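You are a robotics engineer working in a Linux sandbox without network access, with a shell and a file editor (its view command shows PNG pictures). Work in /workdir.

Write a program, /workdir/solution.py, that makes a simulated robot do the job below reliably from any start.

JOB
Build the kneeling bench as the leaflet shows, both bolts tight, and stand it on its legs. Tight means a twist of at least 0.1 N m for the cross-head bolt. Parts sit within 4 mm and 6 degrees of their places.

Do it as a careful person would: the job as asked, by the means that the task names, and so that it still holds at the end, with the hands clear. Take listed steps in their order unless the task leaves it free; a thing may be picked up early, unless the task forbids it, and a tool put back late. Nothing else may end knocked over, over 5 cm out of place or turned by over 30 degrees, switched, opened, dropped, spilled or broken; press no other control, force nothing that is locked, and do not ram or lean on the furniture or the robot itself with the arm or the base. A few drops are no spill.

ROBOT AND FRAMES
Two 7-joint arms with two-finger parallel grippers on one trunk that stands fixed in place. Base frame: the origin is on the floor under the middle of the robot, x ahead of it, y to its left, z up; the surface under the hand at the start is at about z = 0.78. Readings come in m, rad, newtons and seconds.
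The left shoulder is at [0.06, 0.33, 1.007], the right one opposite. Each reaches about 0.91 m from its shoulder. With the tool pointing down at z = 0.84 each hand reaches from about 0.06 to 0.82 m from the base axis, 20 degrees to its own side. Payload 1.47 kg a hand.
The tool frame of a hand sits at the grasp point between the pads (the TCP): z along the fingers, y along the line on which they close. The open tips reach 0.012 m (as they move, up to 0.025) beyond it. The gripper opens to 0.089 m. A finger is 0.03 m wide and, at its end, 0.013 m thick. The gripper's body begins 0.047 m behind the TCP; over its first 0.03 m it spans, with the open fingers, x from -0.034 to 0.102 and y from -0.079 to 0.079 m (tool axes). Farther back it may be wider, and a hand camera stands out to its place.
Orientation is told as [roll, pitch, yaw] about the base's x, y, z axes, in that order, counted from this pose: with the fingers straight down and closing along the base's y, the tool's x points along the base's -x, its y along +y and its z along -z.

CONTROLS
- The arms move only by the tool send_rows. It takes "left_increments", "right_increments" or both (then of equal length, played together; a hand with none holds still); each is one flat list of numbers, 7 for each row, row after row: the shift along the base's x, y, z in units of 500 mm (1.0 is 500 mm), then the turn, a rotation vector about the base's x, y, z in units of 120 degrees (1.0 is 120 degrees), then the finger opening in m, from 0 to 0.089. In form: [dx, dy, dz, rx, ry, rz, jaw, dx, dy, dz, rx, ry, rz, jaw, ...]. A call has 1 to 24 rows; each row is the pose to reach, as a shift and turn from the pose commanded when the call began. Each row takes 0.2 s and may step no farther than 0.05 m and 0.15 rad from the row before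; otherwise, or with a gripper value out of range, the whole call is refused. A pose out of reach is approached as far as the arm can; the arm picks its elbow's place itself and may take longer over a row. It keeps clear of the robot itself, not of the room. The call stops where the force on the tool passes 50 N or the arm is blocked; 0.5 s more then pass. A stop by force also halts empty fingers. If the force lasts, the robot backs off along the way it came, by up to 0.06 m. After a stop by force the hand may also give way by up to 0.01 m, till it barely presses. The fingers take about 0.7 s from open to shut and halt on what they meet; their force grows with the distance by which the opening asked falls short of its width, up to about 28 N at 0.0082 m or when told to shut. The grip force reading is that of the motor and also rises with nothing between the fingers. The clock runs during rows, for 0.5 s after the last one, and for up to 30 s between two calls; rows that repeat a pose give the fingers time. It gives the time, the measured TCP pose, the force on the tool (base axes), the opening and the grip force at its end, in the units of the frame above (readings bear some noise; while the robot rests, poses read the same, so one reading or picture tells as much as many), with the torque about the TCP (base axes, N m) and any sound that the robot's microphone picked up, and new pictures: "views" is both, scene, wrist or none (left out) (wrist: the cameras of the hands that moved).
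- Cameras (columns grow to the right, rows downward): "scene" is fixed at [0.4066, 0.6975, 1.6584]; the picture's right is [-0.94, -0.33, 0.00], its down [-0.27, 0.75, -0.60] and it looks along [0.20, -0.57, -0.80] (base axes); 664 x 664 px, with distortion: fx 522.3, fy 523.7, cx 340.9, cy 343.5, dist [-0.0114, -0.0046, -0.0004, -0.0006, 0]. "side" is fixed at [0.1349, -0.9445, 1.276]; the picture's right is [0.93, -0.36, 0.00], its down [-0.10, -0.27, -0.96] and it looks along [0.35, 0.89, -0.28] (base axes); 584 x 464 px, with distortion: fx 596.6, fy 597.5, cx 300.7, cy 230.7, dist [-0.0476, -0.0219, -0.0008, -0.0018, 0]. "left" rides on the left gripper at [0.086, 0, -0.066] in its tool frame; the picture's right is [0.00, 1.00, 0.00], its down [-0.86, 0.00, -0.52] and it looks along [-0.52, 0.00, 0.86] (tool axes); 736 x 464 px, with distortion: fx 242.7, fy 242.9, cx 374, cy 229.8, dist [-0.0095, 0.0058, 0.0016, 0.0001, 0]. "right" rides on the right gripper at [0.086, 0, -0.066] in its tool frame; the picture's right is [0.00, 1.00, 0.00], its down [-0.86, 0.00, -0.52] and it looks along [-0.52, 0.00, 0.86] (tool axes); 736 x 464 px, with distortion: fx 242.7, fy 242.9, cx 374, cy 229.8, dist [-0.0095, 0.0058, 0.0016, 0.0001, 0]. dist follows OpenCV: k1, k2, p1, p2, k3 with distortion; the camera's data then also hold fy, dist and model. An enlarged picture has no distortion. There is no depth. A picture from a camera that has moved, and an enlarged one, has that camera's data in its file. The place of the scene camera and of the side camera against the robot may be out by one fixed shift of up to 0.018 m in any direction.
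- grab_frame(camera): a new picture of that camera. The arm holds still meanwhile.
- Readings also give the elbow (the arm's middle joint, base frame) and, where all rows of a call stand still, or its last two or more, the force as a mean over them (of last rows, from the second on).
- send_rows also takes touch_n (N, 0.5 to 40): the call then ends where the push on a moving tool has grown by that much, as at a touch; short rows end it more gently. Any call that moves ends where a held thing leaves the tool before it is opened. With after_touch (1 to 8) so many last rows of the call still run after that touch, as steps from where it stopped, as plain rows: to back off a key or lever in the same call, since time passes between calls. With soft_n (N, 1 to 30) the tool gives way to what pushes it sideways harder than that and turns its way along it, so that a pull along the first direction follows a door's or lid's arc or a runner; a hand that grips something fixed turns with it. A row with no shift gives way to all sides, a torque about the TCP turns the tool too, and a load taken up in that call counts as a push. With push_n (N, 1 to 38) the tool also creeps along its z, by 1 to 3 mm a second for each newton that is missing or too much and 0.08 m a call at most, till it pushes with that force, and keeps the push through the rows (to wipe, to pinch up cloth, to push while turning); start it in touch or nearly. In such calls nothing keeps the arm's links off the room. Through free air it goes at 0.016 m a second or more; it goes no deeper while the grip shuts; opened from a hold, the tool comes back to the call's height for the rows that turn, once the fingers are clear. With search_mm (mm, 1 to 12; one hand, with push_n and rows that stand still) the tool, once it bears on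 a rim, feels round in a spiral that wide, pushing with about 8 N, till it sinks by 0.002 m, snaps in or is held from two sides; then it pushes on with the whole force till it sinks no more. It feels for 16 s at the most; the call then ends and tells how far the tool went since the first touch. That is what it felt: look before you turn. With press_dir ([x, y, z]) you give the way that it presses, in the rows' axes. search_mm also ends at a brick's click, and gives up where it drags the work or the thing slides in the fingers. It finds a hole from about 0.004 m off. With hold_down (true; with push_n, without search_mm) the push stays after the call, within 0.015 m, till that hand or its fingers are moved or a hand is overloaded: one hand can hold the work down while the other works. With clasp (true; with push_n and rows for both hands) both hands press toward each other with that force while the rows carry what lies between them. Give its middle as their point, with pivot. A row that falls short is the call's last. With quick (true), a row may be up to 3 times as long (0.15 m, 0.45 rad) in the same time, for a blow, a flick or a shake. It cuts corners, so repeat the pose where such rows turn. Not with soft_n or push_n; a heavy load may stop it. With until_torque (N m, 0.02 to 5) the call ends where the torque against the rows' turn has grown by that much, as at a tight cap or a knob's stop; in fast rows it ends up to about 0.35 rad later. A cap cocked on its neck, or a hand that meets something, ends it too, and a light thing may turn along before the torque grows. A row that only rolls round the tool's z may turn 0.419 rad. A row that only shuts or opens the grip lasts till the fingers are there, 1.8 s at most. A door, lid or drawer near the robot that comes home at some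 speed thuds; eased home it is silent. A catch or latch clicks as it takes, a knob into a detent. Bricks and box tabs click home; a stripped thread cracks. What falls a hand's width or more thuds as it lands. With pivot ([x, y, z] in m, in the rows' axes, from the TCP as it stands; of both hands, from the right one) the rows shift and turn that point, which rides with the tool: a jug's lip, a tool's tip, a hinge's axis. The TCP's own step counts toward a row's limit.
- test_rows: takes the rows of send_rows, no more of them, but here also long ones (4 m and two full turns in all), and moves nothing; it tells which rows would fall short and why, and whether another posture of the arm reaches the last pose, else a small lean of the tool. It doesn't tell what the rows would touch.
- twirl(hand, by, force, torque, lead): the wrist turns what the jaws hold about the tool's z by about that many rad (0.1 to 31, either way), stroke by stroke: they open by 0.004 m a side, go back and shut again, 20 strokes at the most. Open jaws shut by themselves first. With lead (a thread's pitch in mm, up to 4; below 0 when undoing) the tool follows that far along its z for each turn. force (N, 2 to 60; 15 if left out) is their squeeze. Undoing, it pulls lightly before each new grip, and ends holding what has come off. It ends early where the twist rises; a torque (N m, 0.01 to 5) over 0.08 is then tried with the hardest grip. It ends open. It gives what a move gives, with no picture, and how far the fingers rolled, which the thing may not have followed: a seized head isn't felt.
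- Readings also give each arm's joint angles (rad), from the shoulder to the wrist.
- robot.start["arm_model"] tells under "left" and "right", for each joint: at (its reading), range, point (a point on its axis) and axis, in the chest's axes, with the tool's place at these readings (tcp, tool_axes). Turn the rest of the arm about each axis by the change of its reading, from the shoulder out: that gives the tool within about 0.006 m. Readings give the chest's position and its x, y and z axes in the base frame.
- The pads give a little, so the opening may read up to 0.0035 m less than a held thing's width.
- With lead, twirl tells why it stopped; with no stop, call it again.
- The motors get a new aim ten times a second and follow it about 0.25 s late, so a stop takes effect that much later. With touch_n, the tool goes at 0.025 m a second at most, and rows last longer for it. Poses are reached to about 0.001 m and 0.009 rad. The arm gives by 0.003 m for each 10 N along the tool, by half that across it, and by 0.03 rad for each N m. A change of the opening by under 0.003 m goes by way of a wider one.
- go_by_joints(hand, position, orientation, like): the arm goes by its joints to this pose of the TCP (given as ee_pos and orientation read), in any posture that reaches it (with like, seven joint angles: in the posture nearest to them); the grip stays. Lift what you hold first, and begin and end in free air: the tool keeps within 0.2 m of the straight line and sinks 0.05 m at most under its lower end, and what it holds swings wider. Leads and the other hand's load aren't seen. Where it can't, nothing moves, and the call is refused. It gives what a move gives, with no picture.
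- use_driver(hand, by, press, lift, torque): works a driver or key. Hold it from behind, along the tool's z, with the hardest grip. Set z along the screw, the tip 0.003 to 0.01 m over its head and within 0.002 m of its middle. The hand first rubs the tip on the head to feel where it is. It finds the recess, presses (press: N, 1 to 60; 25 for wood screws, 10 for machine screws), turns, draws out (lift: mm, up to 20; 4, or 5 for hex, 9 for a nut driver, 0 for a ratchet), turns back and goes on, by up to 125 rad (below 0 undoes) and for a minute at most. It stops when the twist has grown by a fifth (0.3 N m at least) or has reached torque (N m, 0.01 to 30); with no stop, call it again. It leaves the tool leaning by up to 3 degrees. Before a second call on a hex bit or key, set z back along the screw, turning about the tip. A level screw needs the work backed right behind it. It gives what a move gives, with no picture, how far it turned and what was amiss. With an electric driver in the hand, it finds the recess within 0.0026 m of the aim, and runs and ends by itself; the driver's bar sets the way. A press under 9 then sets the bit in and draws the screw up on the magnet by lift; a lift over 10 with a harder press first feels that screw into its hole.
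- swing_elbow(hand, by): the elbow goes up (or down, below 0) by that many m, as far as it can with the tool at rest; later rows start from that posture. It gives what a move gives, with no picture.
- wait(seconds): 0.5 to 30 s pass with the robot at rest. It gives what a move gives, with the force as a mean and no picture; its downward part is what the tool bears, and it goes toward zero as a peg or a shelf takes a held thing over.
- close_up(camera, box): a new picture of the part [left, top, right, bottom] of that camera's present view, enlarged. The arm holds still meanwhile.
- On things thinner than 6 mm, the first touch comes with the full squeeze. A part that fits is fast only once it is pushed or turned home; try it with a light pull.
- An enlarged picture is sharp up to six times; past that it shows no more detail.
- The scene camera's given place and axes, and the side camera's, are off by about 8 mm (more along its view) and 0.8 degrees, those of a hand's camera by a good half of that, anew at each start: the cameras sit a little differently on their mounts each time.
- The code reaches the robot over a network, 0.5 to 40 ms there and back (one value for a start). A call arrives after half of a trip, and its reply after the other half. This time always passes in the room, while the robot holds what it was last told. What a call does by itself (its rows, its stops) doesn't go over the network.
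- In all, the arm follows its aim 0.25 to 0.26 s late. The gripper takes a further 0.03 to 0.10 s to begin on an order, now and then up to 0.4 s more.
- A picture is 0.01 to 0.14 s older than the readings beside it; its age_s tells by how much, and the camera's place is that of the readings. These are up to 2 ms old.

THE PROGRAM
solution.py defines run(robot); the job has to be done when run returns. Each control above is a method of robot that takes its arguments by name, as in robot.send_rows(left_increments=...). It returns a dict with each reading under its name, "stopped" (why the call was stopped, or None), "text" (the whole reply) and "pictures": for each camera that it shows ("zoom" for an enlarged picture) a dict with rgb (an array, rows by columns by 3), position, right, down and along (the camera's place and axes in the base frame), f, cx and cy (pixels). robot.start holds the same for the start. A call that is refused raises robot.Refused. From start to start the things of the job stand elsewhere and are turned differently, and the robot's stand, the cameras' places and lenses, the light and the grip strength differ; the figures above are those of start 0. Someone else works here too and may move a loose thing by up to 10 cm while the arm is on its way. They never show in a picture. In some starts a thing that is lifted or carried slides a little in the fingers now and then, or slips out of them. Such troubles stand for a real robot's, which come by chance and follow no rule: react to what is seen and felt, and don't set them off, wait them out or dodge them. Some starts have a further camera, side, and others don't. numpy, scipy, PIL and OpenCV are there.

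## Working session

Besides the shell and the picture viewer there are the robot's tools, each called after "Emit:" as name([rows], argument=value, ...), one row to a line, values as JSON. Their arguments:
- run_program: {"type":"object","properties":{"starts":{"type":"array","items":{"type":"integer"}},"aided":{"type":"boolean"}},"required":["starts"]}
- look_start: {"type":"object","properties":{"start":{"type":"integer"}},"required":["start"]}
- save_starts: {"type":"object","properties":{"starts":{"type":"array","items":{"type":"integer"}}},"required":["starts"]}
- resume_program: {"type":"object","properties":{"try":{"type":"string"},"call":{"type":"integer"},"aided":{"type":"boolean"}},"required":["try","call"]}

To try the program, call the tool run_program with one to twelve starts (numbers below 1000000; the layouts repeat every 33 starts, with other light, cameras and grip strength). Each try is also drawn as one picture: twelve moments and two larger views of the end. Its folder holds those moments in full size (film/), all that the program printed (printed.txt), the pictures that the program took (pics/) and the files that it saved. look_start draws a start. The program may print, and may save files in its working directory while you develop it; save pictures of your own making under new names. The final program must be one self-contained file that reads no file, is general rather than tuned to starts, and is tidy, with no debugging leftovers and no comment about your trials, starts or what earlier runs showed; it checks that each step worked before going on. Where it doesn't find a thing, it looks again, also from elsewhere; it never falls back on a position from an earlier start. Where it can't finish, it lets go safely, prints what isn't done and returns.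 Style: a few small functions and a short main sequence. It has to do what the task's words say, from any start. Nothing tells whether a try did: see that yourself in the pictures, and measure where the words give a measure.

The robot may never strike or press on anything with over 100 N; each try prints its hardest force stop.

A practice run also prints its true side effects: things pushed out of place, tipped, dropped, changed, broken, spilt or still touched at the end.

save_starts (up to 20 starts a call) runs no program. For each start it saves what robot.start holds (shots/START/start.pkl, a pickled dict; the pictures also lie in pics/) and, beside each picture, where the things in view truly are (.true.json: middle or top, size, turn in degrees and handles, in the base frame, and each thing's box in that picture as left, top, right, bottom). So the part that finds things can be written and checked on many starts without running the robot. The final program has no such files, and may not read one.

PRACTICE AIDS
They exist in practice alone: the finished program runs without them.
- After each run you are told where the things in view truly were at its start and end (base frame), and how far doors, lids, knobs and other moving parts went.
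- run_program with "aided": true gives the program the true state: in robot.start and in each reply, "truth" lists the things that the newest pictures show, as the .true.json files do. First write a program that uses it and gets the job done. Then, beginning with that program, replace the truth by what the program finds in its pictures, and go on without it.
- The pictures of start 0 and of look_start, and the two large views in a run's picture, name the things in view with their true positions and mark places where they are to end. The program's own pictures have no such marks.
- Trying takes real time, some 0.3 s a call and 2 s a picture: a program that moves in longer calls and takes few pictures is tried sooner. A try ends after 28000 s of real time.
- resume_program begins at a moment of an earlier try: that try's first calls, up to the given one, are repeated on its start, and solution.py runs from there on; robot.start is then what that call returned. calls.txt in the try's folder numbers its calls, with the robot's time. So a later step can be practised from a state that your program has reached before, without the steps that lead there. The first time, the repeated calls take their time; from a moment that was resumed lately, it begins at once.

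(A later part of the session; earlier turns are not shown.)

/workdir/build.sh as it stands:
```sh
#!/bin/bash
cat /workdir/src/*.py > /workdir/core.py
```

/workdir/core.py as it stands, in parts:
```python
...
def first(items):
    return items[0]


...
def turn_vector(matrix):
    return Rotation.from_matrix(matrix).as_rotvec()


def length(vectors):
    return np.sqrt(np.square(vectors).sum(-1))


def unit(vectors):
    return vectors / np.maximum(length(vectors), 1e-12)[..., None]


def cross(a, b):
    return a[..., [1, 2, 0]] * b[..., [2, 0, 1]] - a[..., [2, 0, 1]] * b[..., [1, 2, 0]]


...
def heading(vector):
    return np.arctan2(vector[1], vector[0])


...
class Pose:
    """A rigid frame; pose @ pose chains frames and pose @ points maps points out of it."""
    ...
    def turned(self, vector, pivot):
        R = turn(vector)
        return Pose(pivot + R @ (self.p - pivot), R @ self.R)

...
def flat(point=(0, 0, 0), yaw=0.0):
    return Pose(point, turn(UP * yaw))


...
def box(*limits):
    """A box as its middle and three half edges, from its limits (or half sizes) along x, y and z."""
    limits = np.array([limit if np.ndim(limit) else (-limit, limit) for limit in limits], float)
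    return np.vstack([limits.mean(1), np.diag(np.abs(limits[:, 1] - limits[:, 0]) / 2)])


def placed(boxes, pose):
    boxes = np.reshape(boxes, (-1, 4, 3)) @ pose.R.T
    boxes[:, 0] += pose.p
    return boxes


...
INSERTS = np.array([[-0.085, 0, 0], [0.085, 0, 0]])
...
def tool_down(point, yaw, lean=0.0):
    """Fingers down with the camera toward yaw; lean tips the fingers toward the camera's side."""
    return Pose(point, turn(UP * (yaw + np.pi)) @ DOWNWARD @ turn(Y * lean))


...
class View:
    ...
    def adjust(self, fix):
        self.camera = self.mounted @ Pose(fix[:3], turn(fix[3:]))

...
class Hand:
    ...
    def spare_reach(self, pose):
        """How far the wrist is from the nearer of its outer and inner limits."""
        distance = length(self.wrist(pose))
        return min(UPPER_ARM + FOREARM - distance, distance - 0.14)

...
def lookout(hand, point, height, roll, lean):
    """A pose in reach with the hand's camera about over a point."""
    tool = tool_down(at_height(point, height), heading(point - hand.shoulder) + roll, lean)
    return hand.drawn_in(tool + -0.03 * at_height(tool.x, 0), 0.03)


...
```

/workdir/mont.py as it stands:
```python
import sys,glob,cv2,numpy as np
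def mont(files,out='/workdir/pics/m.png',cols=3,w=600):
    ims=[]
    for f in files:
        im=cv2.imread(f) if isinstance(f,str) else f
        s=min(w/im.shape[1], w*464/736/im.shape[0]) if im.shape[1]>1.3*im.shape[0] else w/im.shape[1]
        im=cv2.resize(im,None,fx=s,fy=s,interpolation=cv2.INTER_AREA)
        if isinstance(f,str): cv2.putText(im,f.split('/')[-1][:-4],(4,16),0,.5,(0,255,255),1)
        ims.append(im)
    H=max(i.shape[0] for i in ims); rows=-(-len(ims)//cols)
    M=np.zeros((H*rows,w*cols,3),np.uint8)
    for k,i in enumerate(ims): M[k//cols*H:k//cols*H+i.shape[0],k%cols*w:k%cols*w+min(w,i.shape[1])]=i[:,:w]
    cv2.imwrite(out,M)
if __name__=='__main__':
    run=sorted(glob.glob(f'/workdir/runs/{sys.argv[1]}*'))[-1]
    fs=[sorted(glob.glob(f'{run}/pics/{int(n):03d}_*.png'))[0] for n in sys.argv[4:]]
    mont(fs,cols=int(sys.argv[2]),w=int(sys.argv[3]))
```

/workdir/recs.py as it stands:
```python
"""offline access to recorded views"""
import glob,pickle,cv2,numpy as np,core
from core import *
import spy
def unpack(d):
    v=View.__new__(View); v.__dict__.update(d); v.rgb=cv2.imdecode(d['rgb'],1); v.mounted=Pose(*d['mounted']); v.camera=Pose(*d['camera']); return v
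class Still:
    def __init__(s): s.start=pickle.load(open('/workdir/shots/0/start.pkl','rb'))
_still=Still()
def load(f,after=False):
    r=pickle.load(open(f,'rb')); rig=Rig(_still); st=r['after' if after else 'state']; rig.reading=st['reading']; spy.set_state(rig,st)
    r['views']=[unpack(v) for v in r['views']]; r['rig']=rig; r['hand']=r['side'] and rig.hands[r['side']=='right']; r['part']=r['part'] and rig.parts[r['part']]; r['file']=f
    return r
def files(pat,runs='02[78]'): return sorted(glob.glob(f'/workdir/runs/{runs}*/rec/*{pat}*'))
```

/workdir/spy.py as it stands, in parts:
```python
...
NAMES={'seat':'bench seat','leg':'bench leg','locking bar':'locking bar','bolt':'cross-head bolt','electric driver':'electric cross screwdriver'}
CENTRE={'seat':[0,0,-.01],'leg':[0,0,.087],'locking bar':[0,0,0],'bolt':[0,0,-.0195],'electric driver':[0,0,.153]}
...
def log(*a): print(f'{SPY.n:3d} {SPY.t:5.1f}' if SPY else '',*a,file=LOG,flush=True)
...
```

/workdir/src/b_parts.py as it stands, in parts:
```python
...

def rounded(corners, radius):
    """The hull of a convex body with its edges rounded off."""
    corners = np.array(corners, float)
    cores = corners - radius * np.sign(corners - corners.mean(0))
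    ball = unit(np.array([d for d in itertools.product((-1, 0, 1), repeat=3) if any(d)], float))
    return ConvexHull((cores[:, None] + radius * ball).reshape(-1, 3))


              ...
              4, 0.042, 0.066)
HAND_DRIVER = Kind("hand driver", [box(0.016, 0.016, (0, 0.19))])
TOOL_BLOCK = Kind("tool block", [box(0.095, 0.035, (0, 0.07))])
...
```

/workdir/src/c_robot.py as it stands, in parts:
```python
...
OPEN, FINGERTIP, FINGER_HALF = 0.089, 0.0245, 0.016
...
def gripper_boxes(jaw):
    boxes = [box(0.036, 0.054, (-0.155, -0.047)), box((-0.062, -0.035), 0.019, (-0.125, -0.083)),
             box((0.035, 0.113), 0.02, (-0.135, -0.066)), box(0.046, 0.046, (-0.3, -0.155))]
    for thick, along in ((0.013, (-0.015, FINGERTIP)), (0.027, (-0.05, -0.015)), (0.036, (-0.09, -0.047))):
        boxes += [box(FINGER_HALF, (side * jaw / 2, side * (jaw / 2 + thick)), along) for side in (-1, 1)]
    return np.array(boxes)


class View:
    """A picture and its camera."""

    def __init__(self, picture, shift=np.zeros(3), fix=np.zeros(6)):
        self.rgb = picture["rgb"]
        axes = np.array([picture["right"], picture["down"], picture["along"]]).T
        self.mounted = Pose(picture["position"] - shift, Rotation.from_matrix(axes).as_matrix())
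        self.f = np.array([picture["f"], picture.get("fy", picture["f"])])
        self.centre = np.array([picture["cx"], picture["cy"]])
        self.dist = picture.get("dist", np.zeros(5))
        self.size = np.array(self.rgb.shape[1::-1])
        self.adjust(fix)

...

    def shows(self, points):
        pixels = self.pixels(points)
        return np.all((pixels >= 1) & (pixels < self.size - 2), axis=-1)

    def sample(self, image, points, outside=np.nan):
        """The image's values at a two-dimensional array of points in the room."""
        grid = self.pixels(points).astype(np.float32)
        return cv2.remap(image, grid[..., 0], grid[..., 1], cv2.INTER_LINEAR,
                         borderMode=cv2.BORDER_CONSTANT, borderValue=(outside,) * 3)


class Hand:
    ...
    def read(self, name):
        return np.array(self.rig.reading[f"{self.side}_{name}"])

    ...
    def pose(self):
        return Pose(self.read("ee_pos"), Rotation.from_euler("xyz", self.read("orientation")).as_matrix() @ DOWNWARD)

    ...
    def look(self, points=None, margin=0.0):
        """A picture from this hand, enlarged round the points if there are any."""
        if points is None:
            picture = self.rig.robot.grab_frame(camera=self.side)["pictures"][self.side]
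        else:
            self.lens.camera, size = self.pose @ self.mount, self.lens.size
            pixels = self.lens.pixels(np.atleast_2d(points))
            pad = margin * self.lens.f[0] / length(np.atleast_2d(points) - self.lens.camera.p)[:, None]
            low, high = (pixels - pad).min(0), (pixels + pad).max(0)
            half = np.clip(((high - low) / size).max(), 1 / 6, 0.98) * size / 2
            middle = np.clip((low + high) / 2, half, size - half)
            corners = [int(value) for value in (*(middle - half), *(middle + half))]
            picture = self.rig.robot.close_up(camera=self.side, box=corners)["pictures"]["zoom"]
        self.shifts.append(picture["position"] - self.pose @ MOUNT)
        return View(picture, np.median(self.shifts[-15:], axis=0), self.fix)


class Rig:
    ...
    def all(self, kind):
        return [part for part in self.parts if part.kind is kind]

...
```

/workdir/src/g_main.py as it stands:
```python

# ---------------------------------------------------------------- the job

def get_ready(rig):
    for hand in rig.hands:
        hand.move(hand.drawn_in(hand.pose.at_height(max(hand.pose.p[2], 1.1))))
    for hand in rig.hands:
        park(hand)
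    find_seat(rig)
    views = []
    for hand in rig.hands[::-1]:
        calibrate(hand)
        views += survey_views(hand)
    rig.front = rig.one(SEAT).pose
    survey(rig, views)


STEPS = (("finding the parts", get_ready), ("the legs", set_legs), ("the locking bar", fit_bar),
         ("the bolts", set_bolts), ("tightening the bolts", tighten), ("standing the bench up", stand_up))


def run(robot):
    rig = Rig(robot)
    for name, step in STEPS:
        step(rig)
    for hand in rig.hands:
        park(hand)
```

View /workdir/pics/m.png

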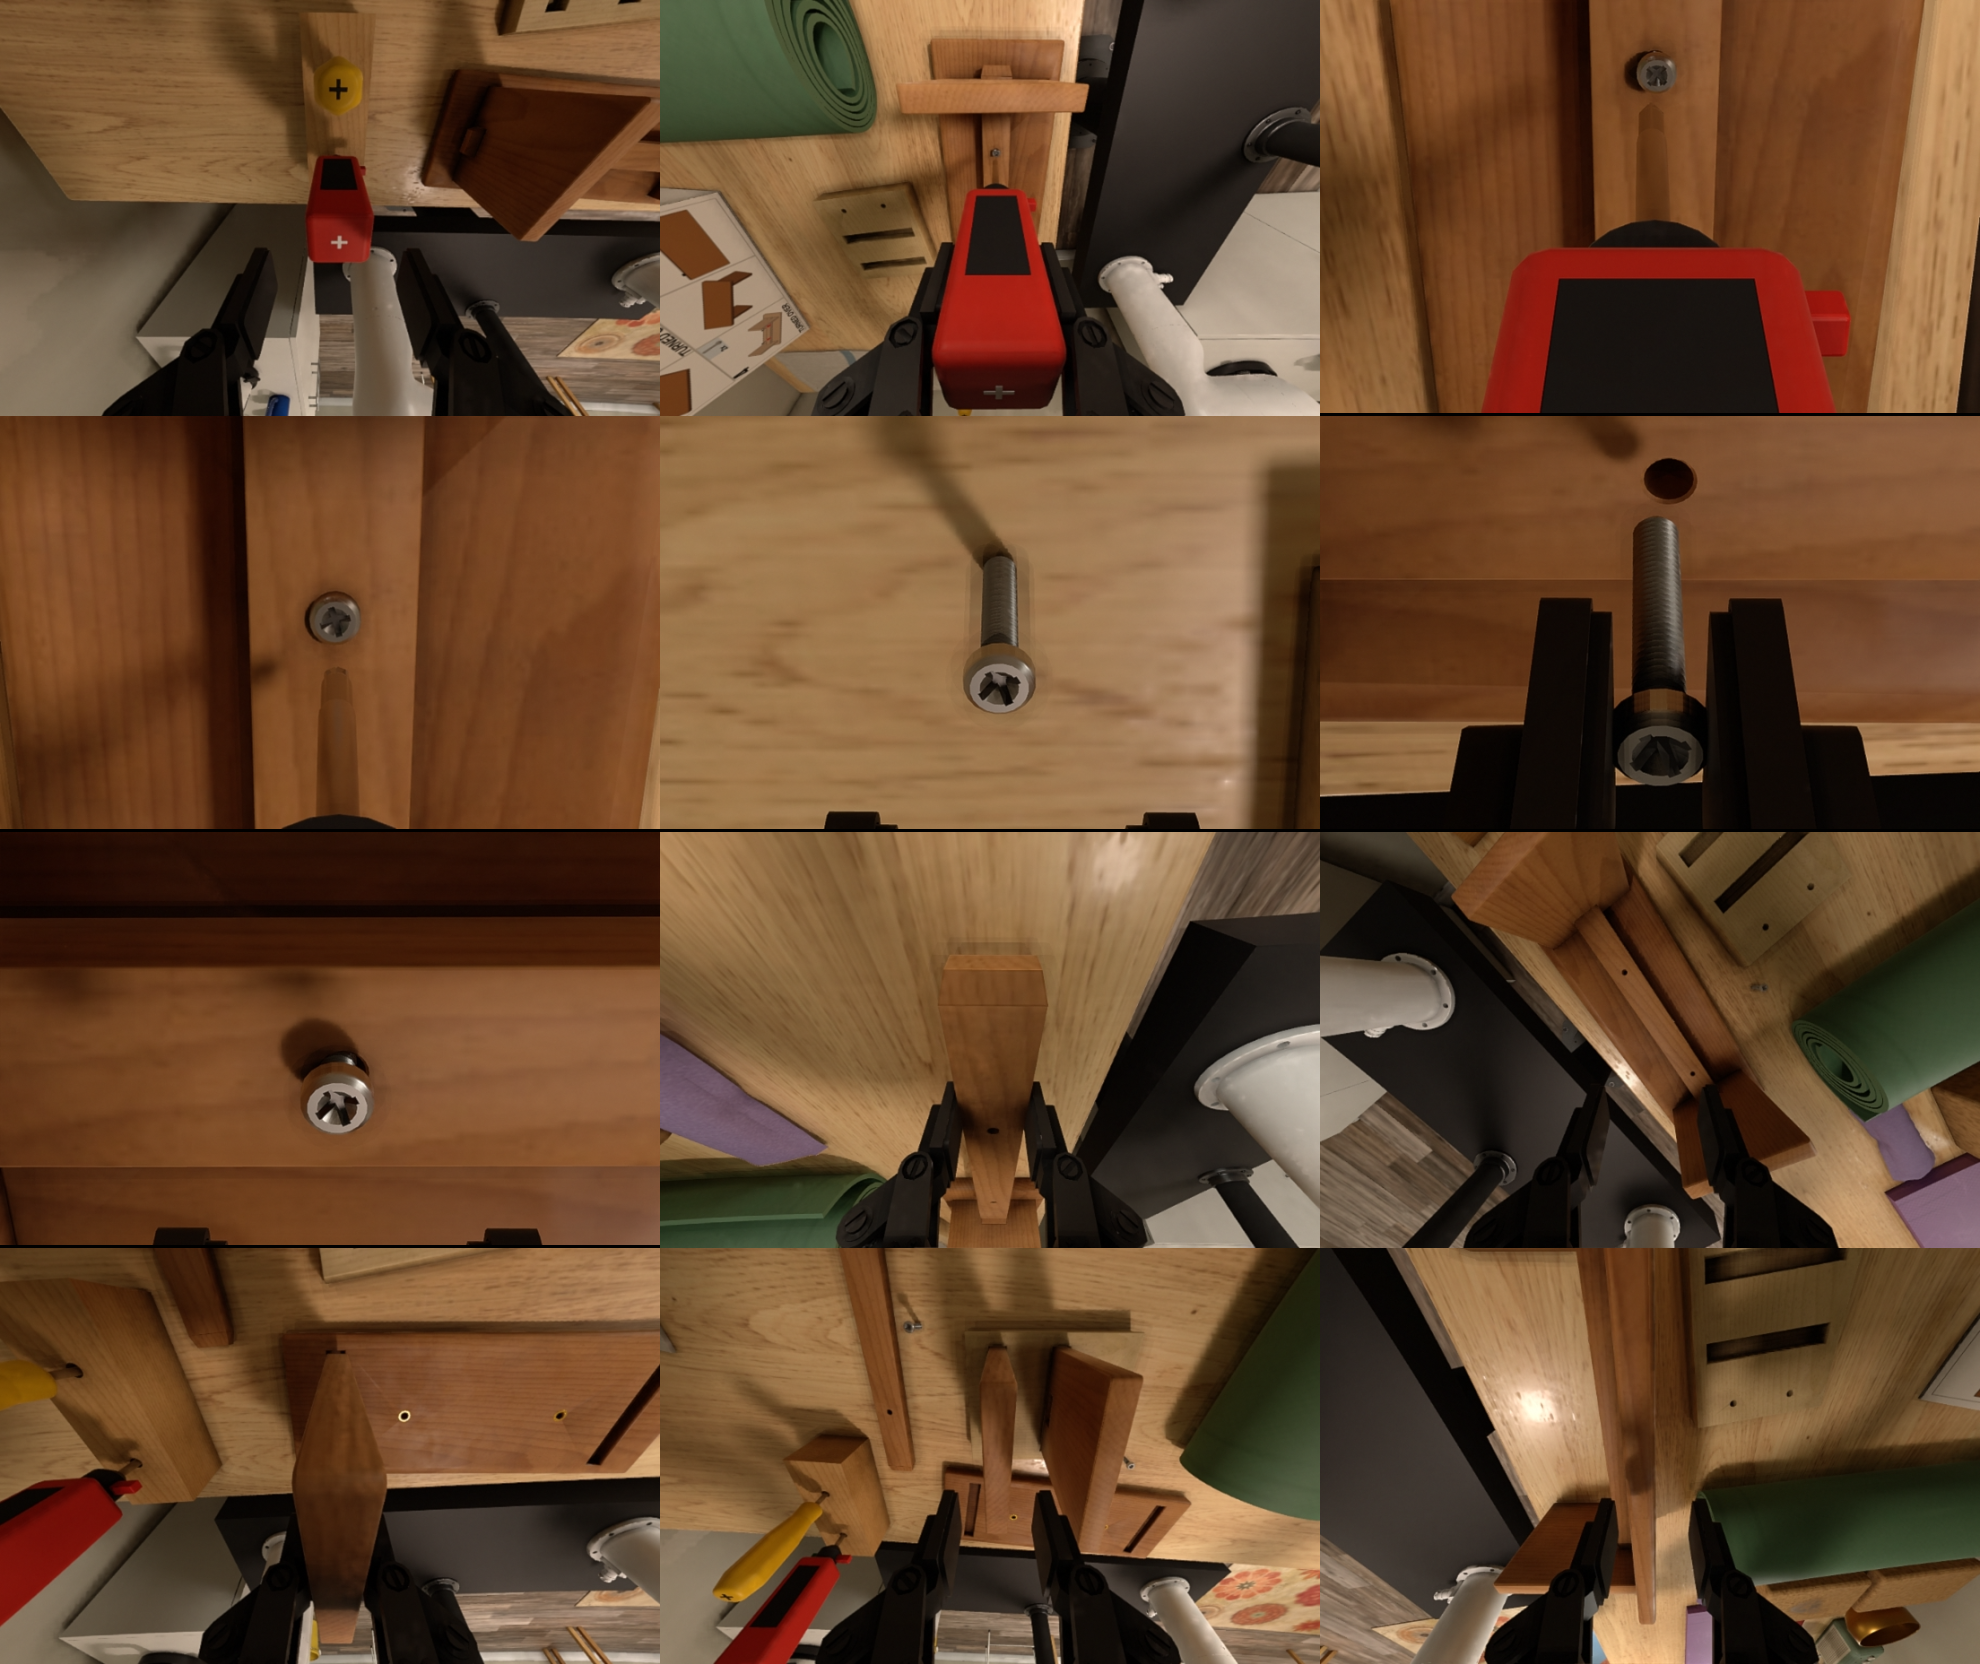

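```bash
cd /workdir; python - <<'E'
s=open('src/b_parts.py').read()
a=s.index('def rounded'); b=s.index('HAND_DRIVER =')
s=s[:a]+'''def edges(corners, rounding, spacing):
    """Points along the edges of a convex body less its rounding, each with its tangent and its faces' normals."""
    corners = np.array(corners, float)
    hull, rows = ConvexHull(corners - rounding * np.sign(corners - corners.mean(0))), []
    for (i, k), j in np.ndenumerate(hull.neighbors):
        normals = hull.equations[[i, j], :3]
        a, b = hull.points[np.delete(hull.simplices[i], k)]
        if i < j and normals[0] @ normals[1] < 0.999:
            count = int(np.ceil(np.sqrt(length(b - a) / spacing)))
            rows += [[a + (b - a) * (n + 0.5) / count, unit(b - a), *normals] for n in range(count)]
    return np.array(rows)


def corners_of(boxes):
    boxes = np.reshape(boxes, (-1, 4, 3))
    return (boxes[:, :1] + np.array(list(itertools.product((-1, 1), repeat=3))) @ boxes[:, 1:]).reshape(-1, 3)


def rod(*rings):
    angles = np.linspace(0, 2 * np.pi, 16, endpoint=False)
    return edges([(r * np.cos(a), r * np.sin(a), z) for a in angles for r, z in rings], 0, 0.002)


# boxes: for keeping clear; looks: its edges, their rounding, and a tone that is high on it and low on the table;
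# turns: like poses about z; width and jaw: at and before a grip; lead: the point that enters an opening first.
Kind = namedtuple("Kind", "name boxes looks turns width jaw lead", defaults=(None, 1, 0.0, 0.0, (0, 0, 0)))
Looks = namedtuple("Looks", "edges rounding tone")
# Tones weigh the logarithms of red, green and blue.
CHERRY, RED, YELLOW, GREEN, STEEL = np.array([(16, -24, 8), (2, -2, 0), (-3, 6, -3), (-4, 4, 0), (-4, 0, 4)], np.float32)

# The seat's frame lies on its upturned face, x to the robot's left and y toward the robot.
SEAT_BOX, BAR_BOX = box(0.21, 0.08, (-0.02, 0)), box(0.183, 0.018, 0.009)
DRIVER_BOX = box(0.021, 0.021, (0.086, 0.22))
LEG_CORNERS = [(x, y, z) for x in (-0.009, 0.009) for y, z in ((-0.065, 0), (0.065, 0), (0.065, 0.156), (-0.065, 0.174))]
BAR_CORNERS = corners_of([box(0.171, 0.018, 0.009), box(0.183, 0.015, 0.006)])
SEAT = Kind("seat", [SEAT_BOX], Looks(edges(corners_of(SEAT_BOX), 0.003, 0.0005), 0.003, CHERRY))
LEG = Kind("leg", [box(0.009, 0.065, (0, 0.174))], Looks(edges(LEG_CORNERS, 0.0015, 0.0003), 0.0015, CHERRY),
           1, 0.018, 0.04)
BAR = Kind("locking bar", [BAR_BOX], Looks(edges(BAR_CORNERS, 0.001, 0.0005), 0.001, CHERRY),
           2, 0.036, 0.052, (0.183, 0, 0))
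BOLT = Kind("bolt", [box(0.0045, 0.0045, (-0.039, 0))],
            Looks(np.concatenate([rod((0.0045, 0), (0.0055, -0.001), (0.0055, -0.004)),
                                  rod((0.003, -0.004), (0.003, -0.039))]), 0, STEEL), 24, 0.011, 0.024, (0, 0, -0.039))
DRIVER = Kind("electric driver", [DRIVER_BOX, box(0.008, 0.008, (0, 0.086))],
              Looks(edges(corners_of(DRIVER_BOX), 0.004, 0.0003), 0.004, RED), 4, 0.042, 0.066)
'''+s[b:]
open('src/b_parts.py','w').write(s)

s=open('src/c_robot.py').read()
s=s.replace('''    def __init__(self, picture, shift=np.zeros(3), fix=np.zeros(6)):
        self.rgb = picture["rgb"]
''','''    def __init__(self, picture, shift=np.zeros(3), fix=np.zeros(6), in_front=np.zeros((0, 4, 3))):
        self.rgb, self.in_front = picture["rgb"], in_front
''')
s=s.replace('''    def shows(self, points):
        pixels = self.pixels(points)
        return np.all((pixels >= 1) & (pixels < self.size - 2), axis=-1)
''','''    @functools.cached_property
    def colours(self):
        return np.log(cv2.GaussianBlur(self.rgb.astype(np.float32), (0, 0), 0.7) + 6)

    def shows(self, points, blockers):
        """Which points lie in the picture, hidden neither by the gripper nor by other boxes."""
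        boxes, pixels = np.concatenate([self.in_front, blockers]), self.pixels(points)
        axes = boxes[:, 1:] / np.square(boxes[:, 1:]).sum(2, keepdims=True)
        start = np.einsum("bij,bj->bi", axes, self.camera.p - boxes[:, 0])
        step = ((points - self.camera.p) @ axes.reshape(-1, 3).T).reshape(len(points), -1, 3) + 1e-12
        enter, leave = ((-np.sign(step) - start) / step).max(2), ((np.sign(step) - start) / step).min(2)
        hidden = ((enter < leave) & (enter < 0.995) & (enter > 0.02)).any(1)
        return ~hidden & np.all((pixels >= 3) & (pixels < self.size - 4), axis=-1)
''')
s=s.replace("return View(picture, np.median(self.shifts[-15:], axis=0), self.fix)","return View(picture, np.median(self.shifts[-15:], axis=0), self.fix, self.boxes(self.pose, self.opening))")
open('src/c_robot.py','w').write(s)
E
cat > src/e_fit.py <<'E'

# ---------------------------------------------------------------- fitting a thing's outline to pictures

def silhouette(view, part, motion, blockers):
    """The visible points of a part's outline once it is moved, with the directions that lead out of it."""
    looks = part.kind.looks
    points, tangents, *faces = placed(looks.edges, motion @ part.pose).transpose(1, 0, 2)
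    rays = unit(points - view.camera.p)
    outward = unit(cross(tangents, rays))
    outward *= np.sign((outward * (faces[0] + faces[1])).sum(1))[:, None]
    points = points + looks.rounding * outward
    keep = (faces[0] * rays).sum(1) * (faces[1] * rays).sum(1) < 0
    keep[keep] = view.shows(points[keep], blockers)
    return points[keep], outward[keep]


def edge_profiles(view, points, outward, reach, tone):
    """How much each place on lines across the outline looks like the part's edge; with the lines' steps."""
    steps = np.maximum(reach / 44, 0.6 * length(points - view.camera.p) / view.f[0])
    lines = points[:, None] + (steps[:, None] * np.arange(-48, 49))[..., None] * outward[:, None]
    colours = view.sample(view.colours, lines)
    drop = np.nan_to_num(ndimage.correlate1d(colours, [0.2, 0.4, 0.4, 0, -0.4, -0.4, -0.2], axis=1))
    toned, contrast = drop @ tone, length(drop) / 0.2
    return 0.6 * toned / (1 + np.abs(toned)) + 0.4 * contrast / (1 + contrast), steps


@functools.lru_cache
def trial_moves(count):
    """Trial weights for so many motions: none, each motion by itself, and a fixed scatter of mixtures."""
    single = (np.linspace(-1, 1, 16)[:, None, None] * np.eye(count)).reshape(-1, count)
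    scatter = np.random.default_rng(0).uniform(-1, 1, (400 * count, count))
    return np.concatenate([np.zeros((1, count)), single, scatter, scatter[::3] / 2])


def fit(views, parts, motions, pivot, rounds=9):
    """Move parts together until their outlines lie on edges in the pictures; gives the motion and its match.

    Each row of motions is the farthest shift and turn (about a pivot) to try in one direction."""
    rig, motion, trials = views[0].rig, Pose(), trial_moves(len(motions))
    for scale in 0.62 ** np.arange(rounds):
        score, count = np.zeros(len(trials)), 0
        for view, part in itertools.product(views, parts):
            others = [placed(other.boxes, motion) if other in parts else other.boxes
                      for other in rig.parts[1:] if other is not part]
            points, outward = silhouette(view, part, motion, np.concatenate(others + [np.zeros((0, 4, 3))]))
            if len(points):
                slopes = scale * np.c_[outward, cross(points - motion @ pivot, outward)] @ motions.T
                table, steps = edge_profiles(view, points, outward, np.abs(slopes).sum(1), part.kind.looks.tone)
                slack = np.median(np.abs(slopes).sum(1) / steps) / 7
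                table = ndimage.gaussian_filter1d(ndimage.maximum_filter1d(table, 1 + 2 * int(slack)), 0.3 + slack / 2)
                places = (trials @ (slopes / steps[:, None]).T + 48 + 97 * np.arange(len(points))).astype(np.float32)
                whole, table = places.astype(int), table.ravel()
                score += (table[whole] + (places - whole) * (table[whole + 1] - table[whole])).sum(1)
                count += len(points)
        best = np.argmax(score - 0.002 * count * scale * length(trials))
        step = scale * trials[best] @ motions
        motion = motion.turned(step[3:], motion @ pivot) + step[:3]
    return motion, score[best] / (count + 10)


def shifts(*vectors):
    return np.c_[vectors, np.zeros((len(vectors), 3))]


def turns(*vectors):
    return np.c_[np.zeros((len(vectors), 3)), vectors]
E
git mv 2>/dev/null; mv src/e_sight.py src/f_sight.py; mv src/f_steps.py src/g_steps.py; mv src/g_main.py src/h_main.py; ./build.sh
cat >> recs.py <<'E'
_load=load
def load(f,after=False):
    r=_load(f,after); h=r['hand']
    for v in r['views']:
        v.rig=r['rig']
        if not hasattr(v,'in_front'):
            if h is not None and r['kind']!='cal': v.in_front=h.boxes(h.pose,h.opening)
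            else:
                P=v.mounted@r['rig'].hands[0].mount.inv; v.in_front=placed(gripper_boxes(OPEN),P)
    return r
def draw(view,parts,motion=Pose(),col=(0,255,255),im=None,up=1):
    if im is None: im=cv2.resize(view.rgb[...,::-1],None,fx=up,fy=up,interpolation=cv2.INTER_CUBIC)
    for part in parts:
        o=[p.boxes for p in view.rig.parts[1:] if p not in parts]+[np.zeros((0,4,3))]
        P,_=silhouette(view,part,motion,np.concatenate(o))
        for q in view.pixels(P): cv2.circle(im,tuple(np.round((q+.5)*up-.5).astype(int)),1,col,-1)
    return im
def terr(r,pose=None):
    part=r['part']; pose=pose or part.pose; c=pose@spy.CENTRE[part.kind.name]
    T=[t for t in r['truth'] if t['name']==spy.NAMES[part.kind.name]]
    t=min(T,key=lambda t:length(np.array(t['centre'])-c)); per=180/max(1,part.kind.turns/2)
    return (c-t['centre'])*1000,(np.degrees(heading(pose.x))-t['yaw']+per/2)%per-per/2,t
np.set_printoptions(precision=2,suppress=True,linewidth=200)
E
cat > t_held.py <<'E'
from recs import *
import sys,time
kind=sys.argv[1]
for f in files('held_'+kind)[int(sys.argv[2]) if len(sys.argv)>2 else 0::int(sys.argv[3]) if len(sys.argv)>3 else 1]:
    r=load(f); h=r['hand']; p=r['part']; P=h.pose; t=time.time()
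    R={'leg':(.03,.25),'bar':(.02,.15),'bolt':(.008,.3),'driver':(.02,.15)}[kind]
    pv=P@[0,0,.012]
    m,q=fit(r['views'],[p],np.r_[shifts(P.x*R[0],P.z*R[0]),turns(P.y*R[1])],pv)
    e0,_,tt=terr(r); e,_,_=terr(r,m@p.pose)
    print(f.split('/')[3][4:],f.split('/')[-1][:3],'q %.2f'%q,'move',(m@pv-pv)@P.R*1000,'%.2f'%np.degrees(turn_vector(m.R)@P.y),'err',e@P.R,'was',e0@P.R,'tilt',tt['tilt'],'%.2fs'%(time.time()-t))
E
python t_held.py leg 0 2
```

```text
start10 006 q 0.43 move [-0.62  0.    0.68] 0.27 err [-0.05  0.51  0.99] was [0.37 0.51 0.3 ] tilt 0 0.17s
start10 011 q 0.47 move [-0.19  0.   -0.44] -0.11 err [ 0.58 -0.21 -0.74] was [ 0.86 -0.21 -0.29] tilt 0 0.18s
start2 006 q 0.35 move [-0.4   0.   -0.86] 0.54 err [ 0.78  0.53 -0.65] was [0.78 0.53 0.21] tilt 0 0.17s
start2 011 q 0.39 move [-0.05 -0.    0.22] 0.49 err [-0.07  0.3  -0.18] was [-0.37  0.3  -0.4 ] tilt 0 0.17s
start3 006 q 0.48 move [0.07 0.   0.39] 1.31 err [ 1.37 -0.17  0.6 ] was [ 0.31 -0.17  0.2 ] tilt 0 0.16s
start3 011 q 0.43 move [-0.85 -0.    5.16] 1.03 err [0.53 0.69 4.84] was [ 0.62  0.69 -0.3 ] tilt 0 0.16s
start6 006 q 0.37 move [-1.88  0.   -1.76] 2.39 err [ 0.15  0.22 -2.21] was [ 0.24  0.22 -0.4 ] tilt 0 0.18s
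start6 011 q 0.39 move [-1.2   0.   -0.41] 2.03 err [ 1.01 -0.19  0.2 ] was [ 0.67 -0.19 -0.4 ] tilt 0 0.16s
start0 006 q 0.38 move [-0.45  0.   -2.1 ] 2.32 err [ 0.53  0.61 -1.43] was [-0.44 -0.35  0.7 ] tilt 0 0.16s
start0 011 q 0.35 move [-2.74  0.    3.57] 2.56 err [-0.78  0.04  3.44] was [-0.12  0.04  0.13] tilt 0 0.20s
start1 006 q 0.39 move [ 2.   -0.   -4.66] -0.25 err [ 0.95  0.14 -4.86] was [-0.87  0.14 -0.2 ] tilt 0 0.17s
start1 011 q 0.28 move [ 4.12  0.   14.48] -1.00 err [ 2.96  0.42 14.47] was [-0.41  0.42  0.  ] tilt 0 0.16s
start11 006 q 0.32 move [ 2.18  0.   -2.69] 1.41 err [ 3.37 -0.28 -2.42] was [ 0.16 -0.28  0.3 ] tilt 0 0.16s
start4 006 q 0.45 move [-0.12  0.    2.09] 0.52 err [ 0.21 -0.44  2.02] was [-0.1  -0.44 -0.11] tilt 0 0.17s
start4 011 q 0.49 move [-0.38  0.    1.84] 0.24 err [-0.02  0.56  1.67] was [ 0.16  0.56 -0.19] tilt 0 0.16s
start5 006 q 0.34 move [ 0.75  0.   -1.02] -0.06 err [ 0.19 -0.16 -0.72] was [-0.51 -0.16  0.3 ] tilt 0 0.16s
start5 011 q 0.29 move [-4.34  0.    1.67] 1.96 err [-3.22 -0.3   1.56] was [-0.35 -0.3  -0.1 ] tilt 0 0.16s
start7 006 q 0.42 move [ 0.69 -0.    0.92] 0.68 err [1.69 0.46 0.52] was [ 0.49  0.46 -0.4 ] tilt 0 0.16s
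start7 011 q 0.35 move [ 1.56 -0.   -3.46] -0.14 err [ 1.34 -0.29 -3.36] was [-0.12 -0.29  0.1 ] tilt 0 0.15s
start8 006 q 0.34 move [-2.15 -0.   -3.01] 1.88 err [-0.85 -0.02 -3.12] was [-0.12 -0.02 -0.1 ] tilt 0 0.19s
start8 011 q 0.32 move [ 2.25 -0.   -5.55] 0.30 err [ 3.02 -0.09 -4.86] was [ 0.54 -0.09  0.7 ] tilt 1 0.16s
start9 006 q 0.32 move [-12.96   0.    12.21] 7.37 err [-7.76 -0.42 11.92] was [-0.23 -0.42  0.  ] tilt 0 0.16s
start9 011 q 0.30 move [-19.14   0.    -9.05] 11.11 err [-11.14   0.32  -9.95] was [-0.08  0.32  0.1 ] tilt 0 0.14s
```

```bash
cd /workdir; python - <<'E'
from recs import *
import mont
ims=[]
for R,i in (('028_start9',0),('028_start1',2),('027_start6',1)):
    r=load(files('held_leg',R)[i])
    for v in r['views']: ims.append(draw(v,[r['part']],up=2 if v is r['views'][0] else 1)[:, 368:1104] if v is r['views'][0] else draw(v,[r['part']],up=2)[:,368:1104])
mont.mont(ims,cols=6,w=330*1)
M=np.hstack([cv2.resize(i,None,fx=.9,fy=.9,interpolation=cv2.INTER_AREA)[:,165:495] for i in ims]); cv2.imwrite('pics/m.png',M)
E
```

```text
Traceback (most recent call last):
  File "<stdin>", line 8, in <module>
ValueError: all the input array dimensions except for the concatenation axis must match exactly, but along dimension 0, the array at index 0 has size 835 and the array at index 1 has size 830
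```

View /workdir/pics/m.png

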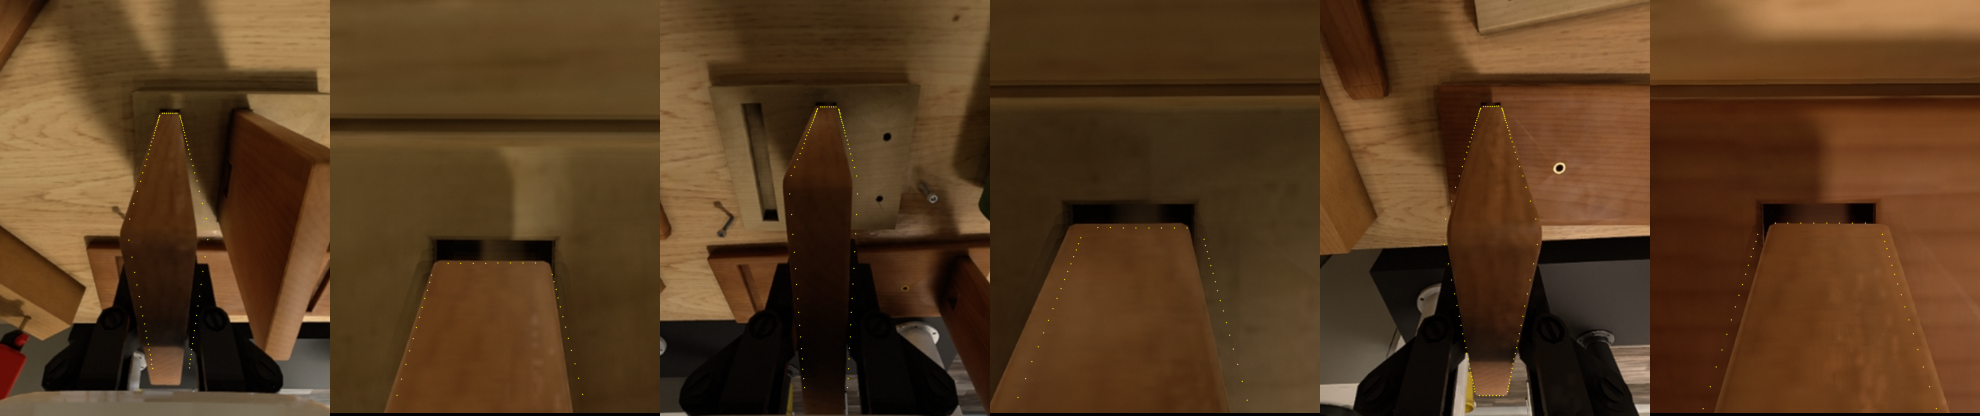

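```bash
cd /workdir; grep -h " cal " runs/02[78]*/log.txt | cut -c11-190 | sed 's/  */ /g' | head -24
```

```text
cal right 8 [ 0.0025 0.001 -0.004 -0.001 -0.0044 -0.0029 0.4648 0.0863 1.5485 -0.001 ] rms 0.1 err [-0.2 0.3 0. ] yaw 88.7/-91.0 tilt 0.0/0
cal left 8 [ 0.003 -0.0013 -0.0031 -0.0043 0.0039 0.0071 0.4649 0.0863 1.5494 -0.0003] rms 0.24 err [-0.1 0.3 0. ] yaw 88.8/-91.0 tilt 0.0/0
cal right 8 [ 0.0003 0.0022 -0.0016 0.0004 -0.0015 0.0032 0.3253 0.0237 1.5436 -0.0001] rms 0.25 err [ 0.3 -0.3 0. ] yaw 88.4/-91.0 tilt 0.0/0
cal left 8 [ 0.0007 -0.0028 0.0032 -0.0138 0.006 0.0031 0.3254 0.0238 1.5586 0.0006] rms 0.23 err [ 0.4 -0.2 0. ] yaw 89.3/-91.0 tilt 0.0/0
cal right 8 [-0.0001 -0.0011 0.005 -0.0099 -0.0015 0.0057 0.3916 0.0187 1.5969 0.0017] rms 0.21 err [-0.4 -0.3 0. ] yaw 91.5/92.0 tilt 0.0/0
cal left 8 [ 0.0038 0.0024 -0.0062 -0.0069 0.0007 0.0104 0.3914 0.0186 1.6011 -0.0019] rms 0.31 err [-0.6 -0.4 0. ] yaw 91.7/92.0 tilt 0.0/0
cal right 8 [ 0.0003 -0.0087 -0.0051 -0.0028 0.0037 -0.0037 0.3656 0.0619 1.5123 0.0003] rms 0.29 err [-0.4 -0.1 0. ] yaw 86.6/-93.0 tilt 0.0/0
cal left 8 [ 0. -0.0036 0.002 -0.0055 -0.0026 0.0003 0.3657 0.062 1.509 0.0004] rms 0.35 err [-0.3 -0. 0. ] yaw 86.5/-93.0 tilt 0.0/0
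cal right 8 [ 0.0079 -0.0016 -0.0069 -0.0085 0.0128 0.008 0.4496 0.0993 1.5473 -0.0007] rms 0.43 err [ 0.6 -0.7 0. ] yaw 88.7/-91.0 tilt 0.0/0
cal left 8 [ 0.0006 -0.004 -0.0017 0.0032 -0.0005 -0.0035 0.4495 0.0996 1.5517 -0.0001] rms 0.24 err [ 0.5 -0.4 0. ] yaw 88.9/-91.0 tilt 0.0/0
cal right 8 [ 0.0019 -0.0014 0.001 0.0054 0.0032 -0.0001 0.3078 -0.1771 1.6106 0.0006] rms 0.31 err [-0.2 -0.1 0. ] yaw 92.3/-88.0 tilt 0.0/0
cal left 8 [ 0.0022 0.0027 0.0021 -0.0037 -0.0117 0.001 0.3076 -0.177 1.5988 0.0009] rms 0.24 err [-0.4 -0. 0. ] yaw 91.6/-88.0 tilt 0.0/0
cal right 8 [-0.0061 -0.0019 0.0054 -0.0026 0.0168 0.0023 0.3753 0.1649 1.511 0.0021] rms 0.58 err [ 0.3 -0.1 0. ] yaw 86.6/-94.0 tilt 0.0/0
cal left 8 [ 0.0006 -0.0073 -0.0046 -0.0126 -0.0077 0.0101 0.3753 0.1651 1.5027 0.0018] rms 0.76 err [0.3 0.1 0. ] yaw 86.1/-94.0 tilt 0.0/0
cal right 8 [ 0.0039 0.0032 0.006 -0.0034 0.0064 -0.0028 0.5171 0.0713 1.4907 0.0004] rms 0.31 err [0.1 0.3 0. ] yaw 85.4/-95.0 tilt 0.0/0
cal left 8 [ 0.0037 0.0016 -0.0013 0.0005 0.0046 0.0021 0.5174 0.0713 1.4874 -0.0005] rms 0.08 err [0.4 0.3 0. ] yaw 85.2/-95.0 tilt 0.0/0
cal right 8 [ 0.0011 -0.0043 0.006 -0.0023 -0.0014 -0.0021 0.3682 0.0518 1.5832 0.0018] rms 0.3 err [0.2 0.8 0. ] yaw 90.7/-90.0 tilt 0.0/0
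cal left 8 [-0.0012 0.0037 -0.0021 -0.0022 0.0038 -0.0037 0.3681 0.0515 1.5724 -0.0005] rms 0.27 err [0.1 0.5 0. ] yaw 90.1/-90.0 tilt 0.0/0
cal right 8 [-0.0038 0.0036 0.0029 0.0122 0.0033 0.004 0.4485 0.0939 1.5526 0.0006] rms 0.28 err [-0.5 -0.1 0. ] yaw 89.0/-91.0 tilt 0.0/0
cal left 8 [-0.0009 -0.0026 -0.0037 -0.007 0.0018 0.0026 0.4486 0.0936 1.5635 -0.0001] rms 0.16 err [-0.4 -0.4 0. ] yaw 89.6/-91.0 tilt 0.0/0
cal right 8 [ 0.0002 0.0011 -0. -0.0088 0.0021 0.0033 0.3388 0.0146 1.6334 0.0001] rms 0.16 err [-0.2 -0.4 0. ] yaw 93.6/-87.0 tilt 0.0/0
cal left 8 [-0.0024 -0.0002 0.0078 -0.0121 -0.005 -0.0005 0.3388 0.0149 1.6305 0.0018] rms 0.2 err [-0.2 -0.1 0. ] yaw 93.4/-87.0 tilt 0.0/0
cal right 8 [ 0.0011 -0.0068 0.0004 -0.0019 0.0046 0.006 0.4365 0.109 1.5467 -0.0002] rms 0.61 err [1.5 0. 0. ] yaw 88.6/-92.0 tilt 0.0/0
cal left 8 [ 0.0008 -0.0026 -0.0059 0.0068 -0.0026 0.0081 0.4364 0.1086 1.5309 -0.0005] rms 1.04 err [ 1.4 -0.4 0. ] yaw 87.7/-92.0 tilt 0.0/0
```

```bash
cd /workdir; cat > t_cov.py <<'E'
from recs import *
r=load(files('cal')[1]); rig=r['rig']; h=r['hand']; seat=flat([.42,.08,.8],np.pi/2); v=h.lens
def cov(poses):
    J=[];n=0
    for P in poses:
        v.mounted=P@h.mount; v.in_front=h.boxes(P,OPEN)
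        def f(x):
            v.adjust(x[:6]); S=flat(seat.p+[x[6],x[7],x[9]],np.pi/2+x[8]); return (v.pixels(S@INSERTS)/v.f)
        f0=f(np.zeros(10)); ok=v.shows(seat@INSERTS,np.zeros((0,4,3))); d=length(seat@INSERTS-v.camera.p); n+=ok.sum()
        j=np.array([(f(e*1e-5)-f0)/1e-5 for e in np.eye(10)]).transpose(1,2,0)
        J+=[j[k]/np.hypot(.0004,.00012/d[k]) for k in range(2) if ok[k]]
    J=np.concatenate(J+[np.diag([200,200,200,130,130,130,1,1,1,3000.])]); s=np.sqrt(np.diag(np.linalg.inv(J.T@J)))*1000
    print(n,'t',s[:3],'r',s[3:6],'seat',s[6:],'reach',np.array([h.spare_reach(P) for P in poses]).min().round(3))
cov([lookout(h,seat.p,z,ro,0) for ro,z in ((-2.0, 1.08), (-0.7, 1.05), (0.7, 1.1), (2.0, 1.05))])
def at(x,y,z,yaw,lean=0): return tool_down(seat@[x,y,z],np.pi/2+yaw,lean)
S=lambda *a:[at(*b) for b in a]
cov(S((0,0,.05,0),(0,0,.05,np.pi),(.15,0,.27,-np.pi/2),(-.15,0,.27,-np.pi/2)))
cov(S((0,0,.05,0),(0,0,.05,np.pi),(.15,0,.27,-np.pi/2),(-.15,0,.27,-np.pi/2),(0,.1,.27,-np.pi/2,.6)))
cov(S((0,0,.05,np.pi),(.15,0,.27,-np.pi/2),(-.15,0,.27,-np.pi/2),(0,.1,.27,-np.pi/2,.6)))
cov(S((0,0,.05,np.pi),(0.13,0,.05,np.pi),(0,0,.27,np.pi),(.15,0,.27,-np.pi/2),(-.15,0,.27,-np.pi/2),(0,0,.27,-.5)))
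cov(S((0,0,.05,np.pi),(0.13,0,.08,np.pi),(0,0,.27,np.pi),(-.1,0,.27,-np.pi/2),(.15,0,.27,-.7)))
cov(S((0,0,.05,np.pi),(0,0,.3,np.pi),(-.12,0,.27,-np.pi/2),(.15,0,.27,-np.pi/2),(0,0,.27,-.3)))
E
python t_cov.py
```

```text
8 t [0.78 1.08 0.45] r [3.13 4.27 6.64] seat [0.06 0.06 7.69 0.33] reach 0.156
8 t [0.1  0.22 0.3 ] r [0.56 0.43 0.51] seat [0.06 0.06 0.82 0.33] reach 0.093
10 t [0.1  0.19 0.2 ] r [0.54 0.4  0.51] seat [0.06 0.06 0.78 0.21] reach 0.093
8 t [0.4  0.69 0.22] r [2.43 1.04 0.58] seat [0.3  0.31 0.87 0.21] reach 0.093
11 t [0.15 0.24 0.31] r [0.54 0.46 0.49] seat [0.07 0.08 0.69 0.33] reach 0.093
9 t [0.19 0.26 0.32] r [0.59 0.61 0.66] seat [0.09 0.1  0.79 0.33] reach 0.122
10 t [0.16 0.25 0.31] r [0.56 0.54 0.55] seat [0.07 0.07 0.87 0.33] reach 0.111
```

```bash
cd /workdir; python - <<'E'
s=open('t_held.py').read()
s=s.replace("    m,q=fit(r['views'],[p],np.r_[shifts(P.x*R[0],P.z*R[0]),turns(P.y*R[1])],pv)","""    m0,q=fit(r['views'],[p],np.r_[shifts(P.y*.003),turns(P.x*.015,P.z*.015)],pv); L=p.local; p.put(m0@p.pose,h)
    m,q=fit(r['views'],[p],np.r_[shifts(P.x*R[0],P.z*R[0],P.y*.001),turns(P.y*R[1],P.x*.004,P.z*.004)],pv,12); p.local=L""")
open('t_held.py','w').write(s)
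E
python t_held.py leg 0 2
```

```text
start10 006 q 0.49 move [ 0.35  0.01 -0.51] -0.12 err [ 0.63  0.53 -0.21] was [0.37 0.51 0.3 ] tilt 0 0.32s
start10 011 q 0.49 move [ 0.07 -0.   -0.73] -0.23 err [ 0.74 -0.35 -1.04] was [ 0.86 -0.21 -0.29] tilt 0 0.43s
start2 006 q 0.45 move [ 1.54  0.5  -1.26] -0.35 err [ 2.07  0.94 -1.06] was [0.78 0.53 0.21] tilt 0 0.43s
start2 011 q 0.46 move [0.08 0.04 1.43] 0.32 err [-0.06  0.34  1.03] was [-0.37  0.3  -0.4 ] tilt 0 0.39s
start3 006 q 0.47 move [-1.12 -0.14  1.  ] 1.86 err [ 0.59 -0.33  1.21] was [ 0.31 -0.17  0.2 ] tilt 0 0.40s
start3 011 q 0.48 move [-0.55  0.04  0.35] 0.44 err [0.39 0.74 0.05] was [ 0.62  0.69 -0.3 ] tilt 0 0.38s
start6 006 q 0.42 move [-0.03  0.06 -2.64] 0.08 err [ 0.28  0.27 -3.03] was [ 0.24  0.22 -0.4 ] tilt 0 0.46s
start6 011 q 0.43 move [-0.36 -0.04 -1.67] 0.29 err [ 0.52 -0.23 -1.06] was [ 0.67 -0.19 -0.4 ] tilt 0 0.32s
start0 006 q 0.49 move [ 1.41 -0.23 -1.15] -0.07 err [ 0.63  0.34 -0.46] was [-0.44 -0.35  0.7 ] tilt 0 0.36s
start0 011 q 0.50 move [ 0.3  -0.33 -0.61] 1.13 err [ 1.1  -0.31 -0.58] was [-0.12  0.04  0.13] tilt 0 0.35s
start1 006 q 0.49 move [ 0.48  0.25 -2.13] 0.39 err [-0.09  0.5  -2.33] was [-0.87  0.14 -0.2 ] tilt 0 0.40s
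start1 011 q 0.46 move [ 0.47  0.31 -1.33] 0.26 err [ 0.26  0.8  -1.33] was [-0.41  0.42  0.  ] tilt 0 0.35s
start11 006 q 0.45 move [ 3.52 -0.79 -2.83] 0.72 err [ 4.21 -1.12 -2.54] was [ 0.16 -0.28  0.3 ] tilt 0 0.37s
start4 006 q 0.45 move [-0.52  0.14  1.12] 0.42 err [-0.27 -0.33  1.04] was [-0.1  -0.44 -0.11] tilt 0 0.36s
start4 011 q 0.51 move [-0.31 -0.02  1.18] 0.27 err [0.08 0.54 1.01] was [ 0.16  0.56 -0.19] tilt 0 0.41s
start5 006 q 0.45 move [-0.61 -0.08  0.84] 0.45 err [-0.8  -0.21  1.13] was [-0.51 -0.16  0.3 ] tilt 0 0.31s
start5 011 q 0.48 move [-1.31  0.16  0.1 ] 0.84 err [-1.03 -0.18  0.  ] was [-0.35 -0.3  -0.1 ] tilt 0 0.29s
start7 006 q 0.45 move [-0.49  0.11 -0.95] 1.32 err [ 0.99  0.57 -0.37] was [ 0.49  0.46 -0.4 ] tilt 0 0.33s
start7 011 q 0.44 move [ 0.98  0.17 -3.7 ] 0.12 err [ 0.94 -0.08 -3.6 ] was [-0.12 -0.29  0.1 ] tilt 0 0.32s
start8 006 q 0.42 move [ 2.13  0.35 -1.46] -0.97 err [ 1.27  0.34 -1.58] was [-0.12 -0.02 -0.1 ] tilt 0 0.43s
start8 011 q 0.46 move [ 0.7   0.24 -3.84] 0.33 err [ 1.49  0.18 -3.14] was [ 0.54 -0.09  0.7 ] tilt 1 0.35s
start9 006 q 0.45 move [-3.41 -0.11  1.36] 3.09 err [-1.35 -0.41  1.33] was [-0.23 -0.42  0.  ] tilt 0 0.29s
start9 011 q 0.45 move [-1.92  0.26 -1.34] 0.42 err [-1.69  0.63 -1.25] was [-0.08  0.32  0.1 ] tilt 0 0.28s
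```

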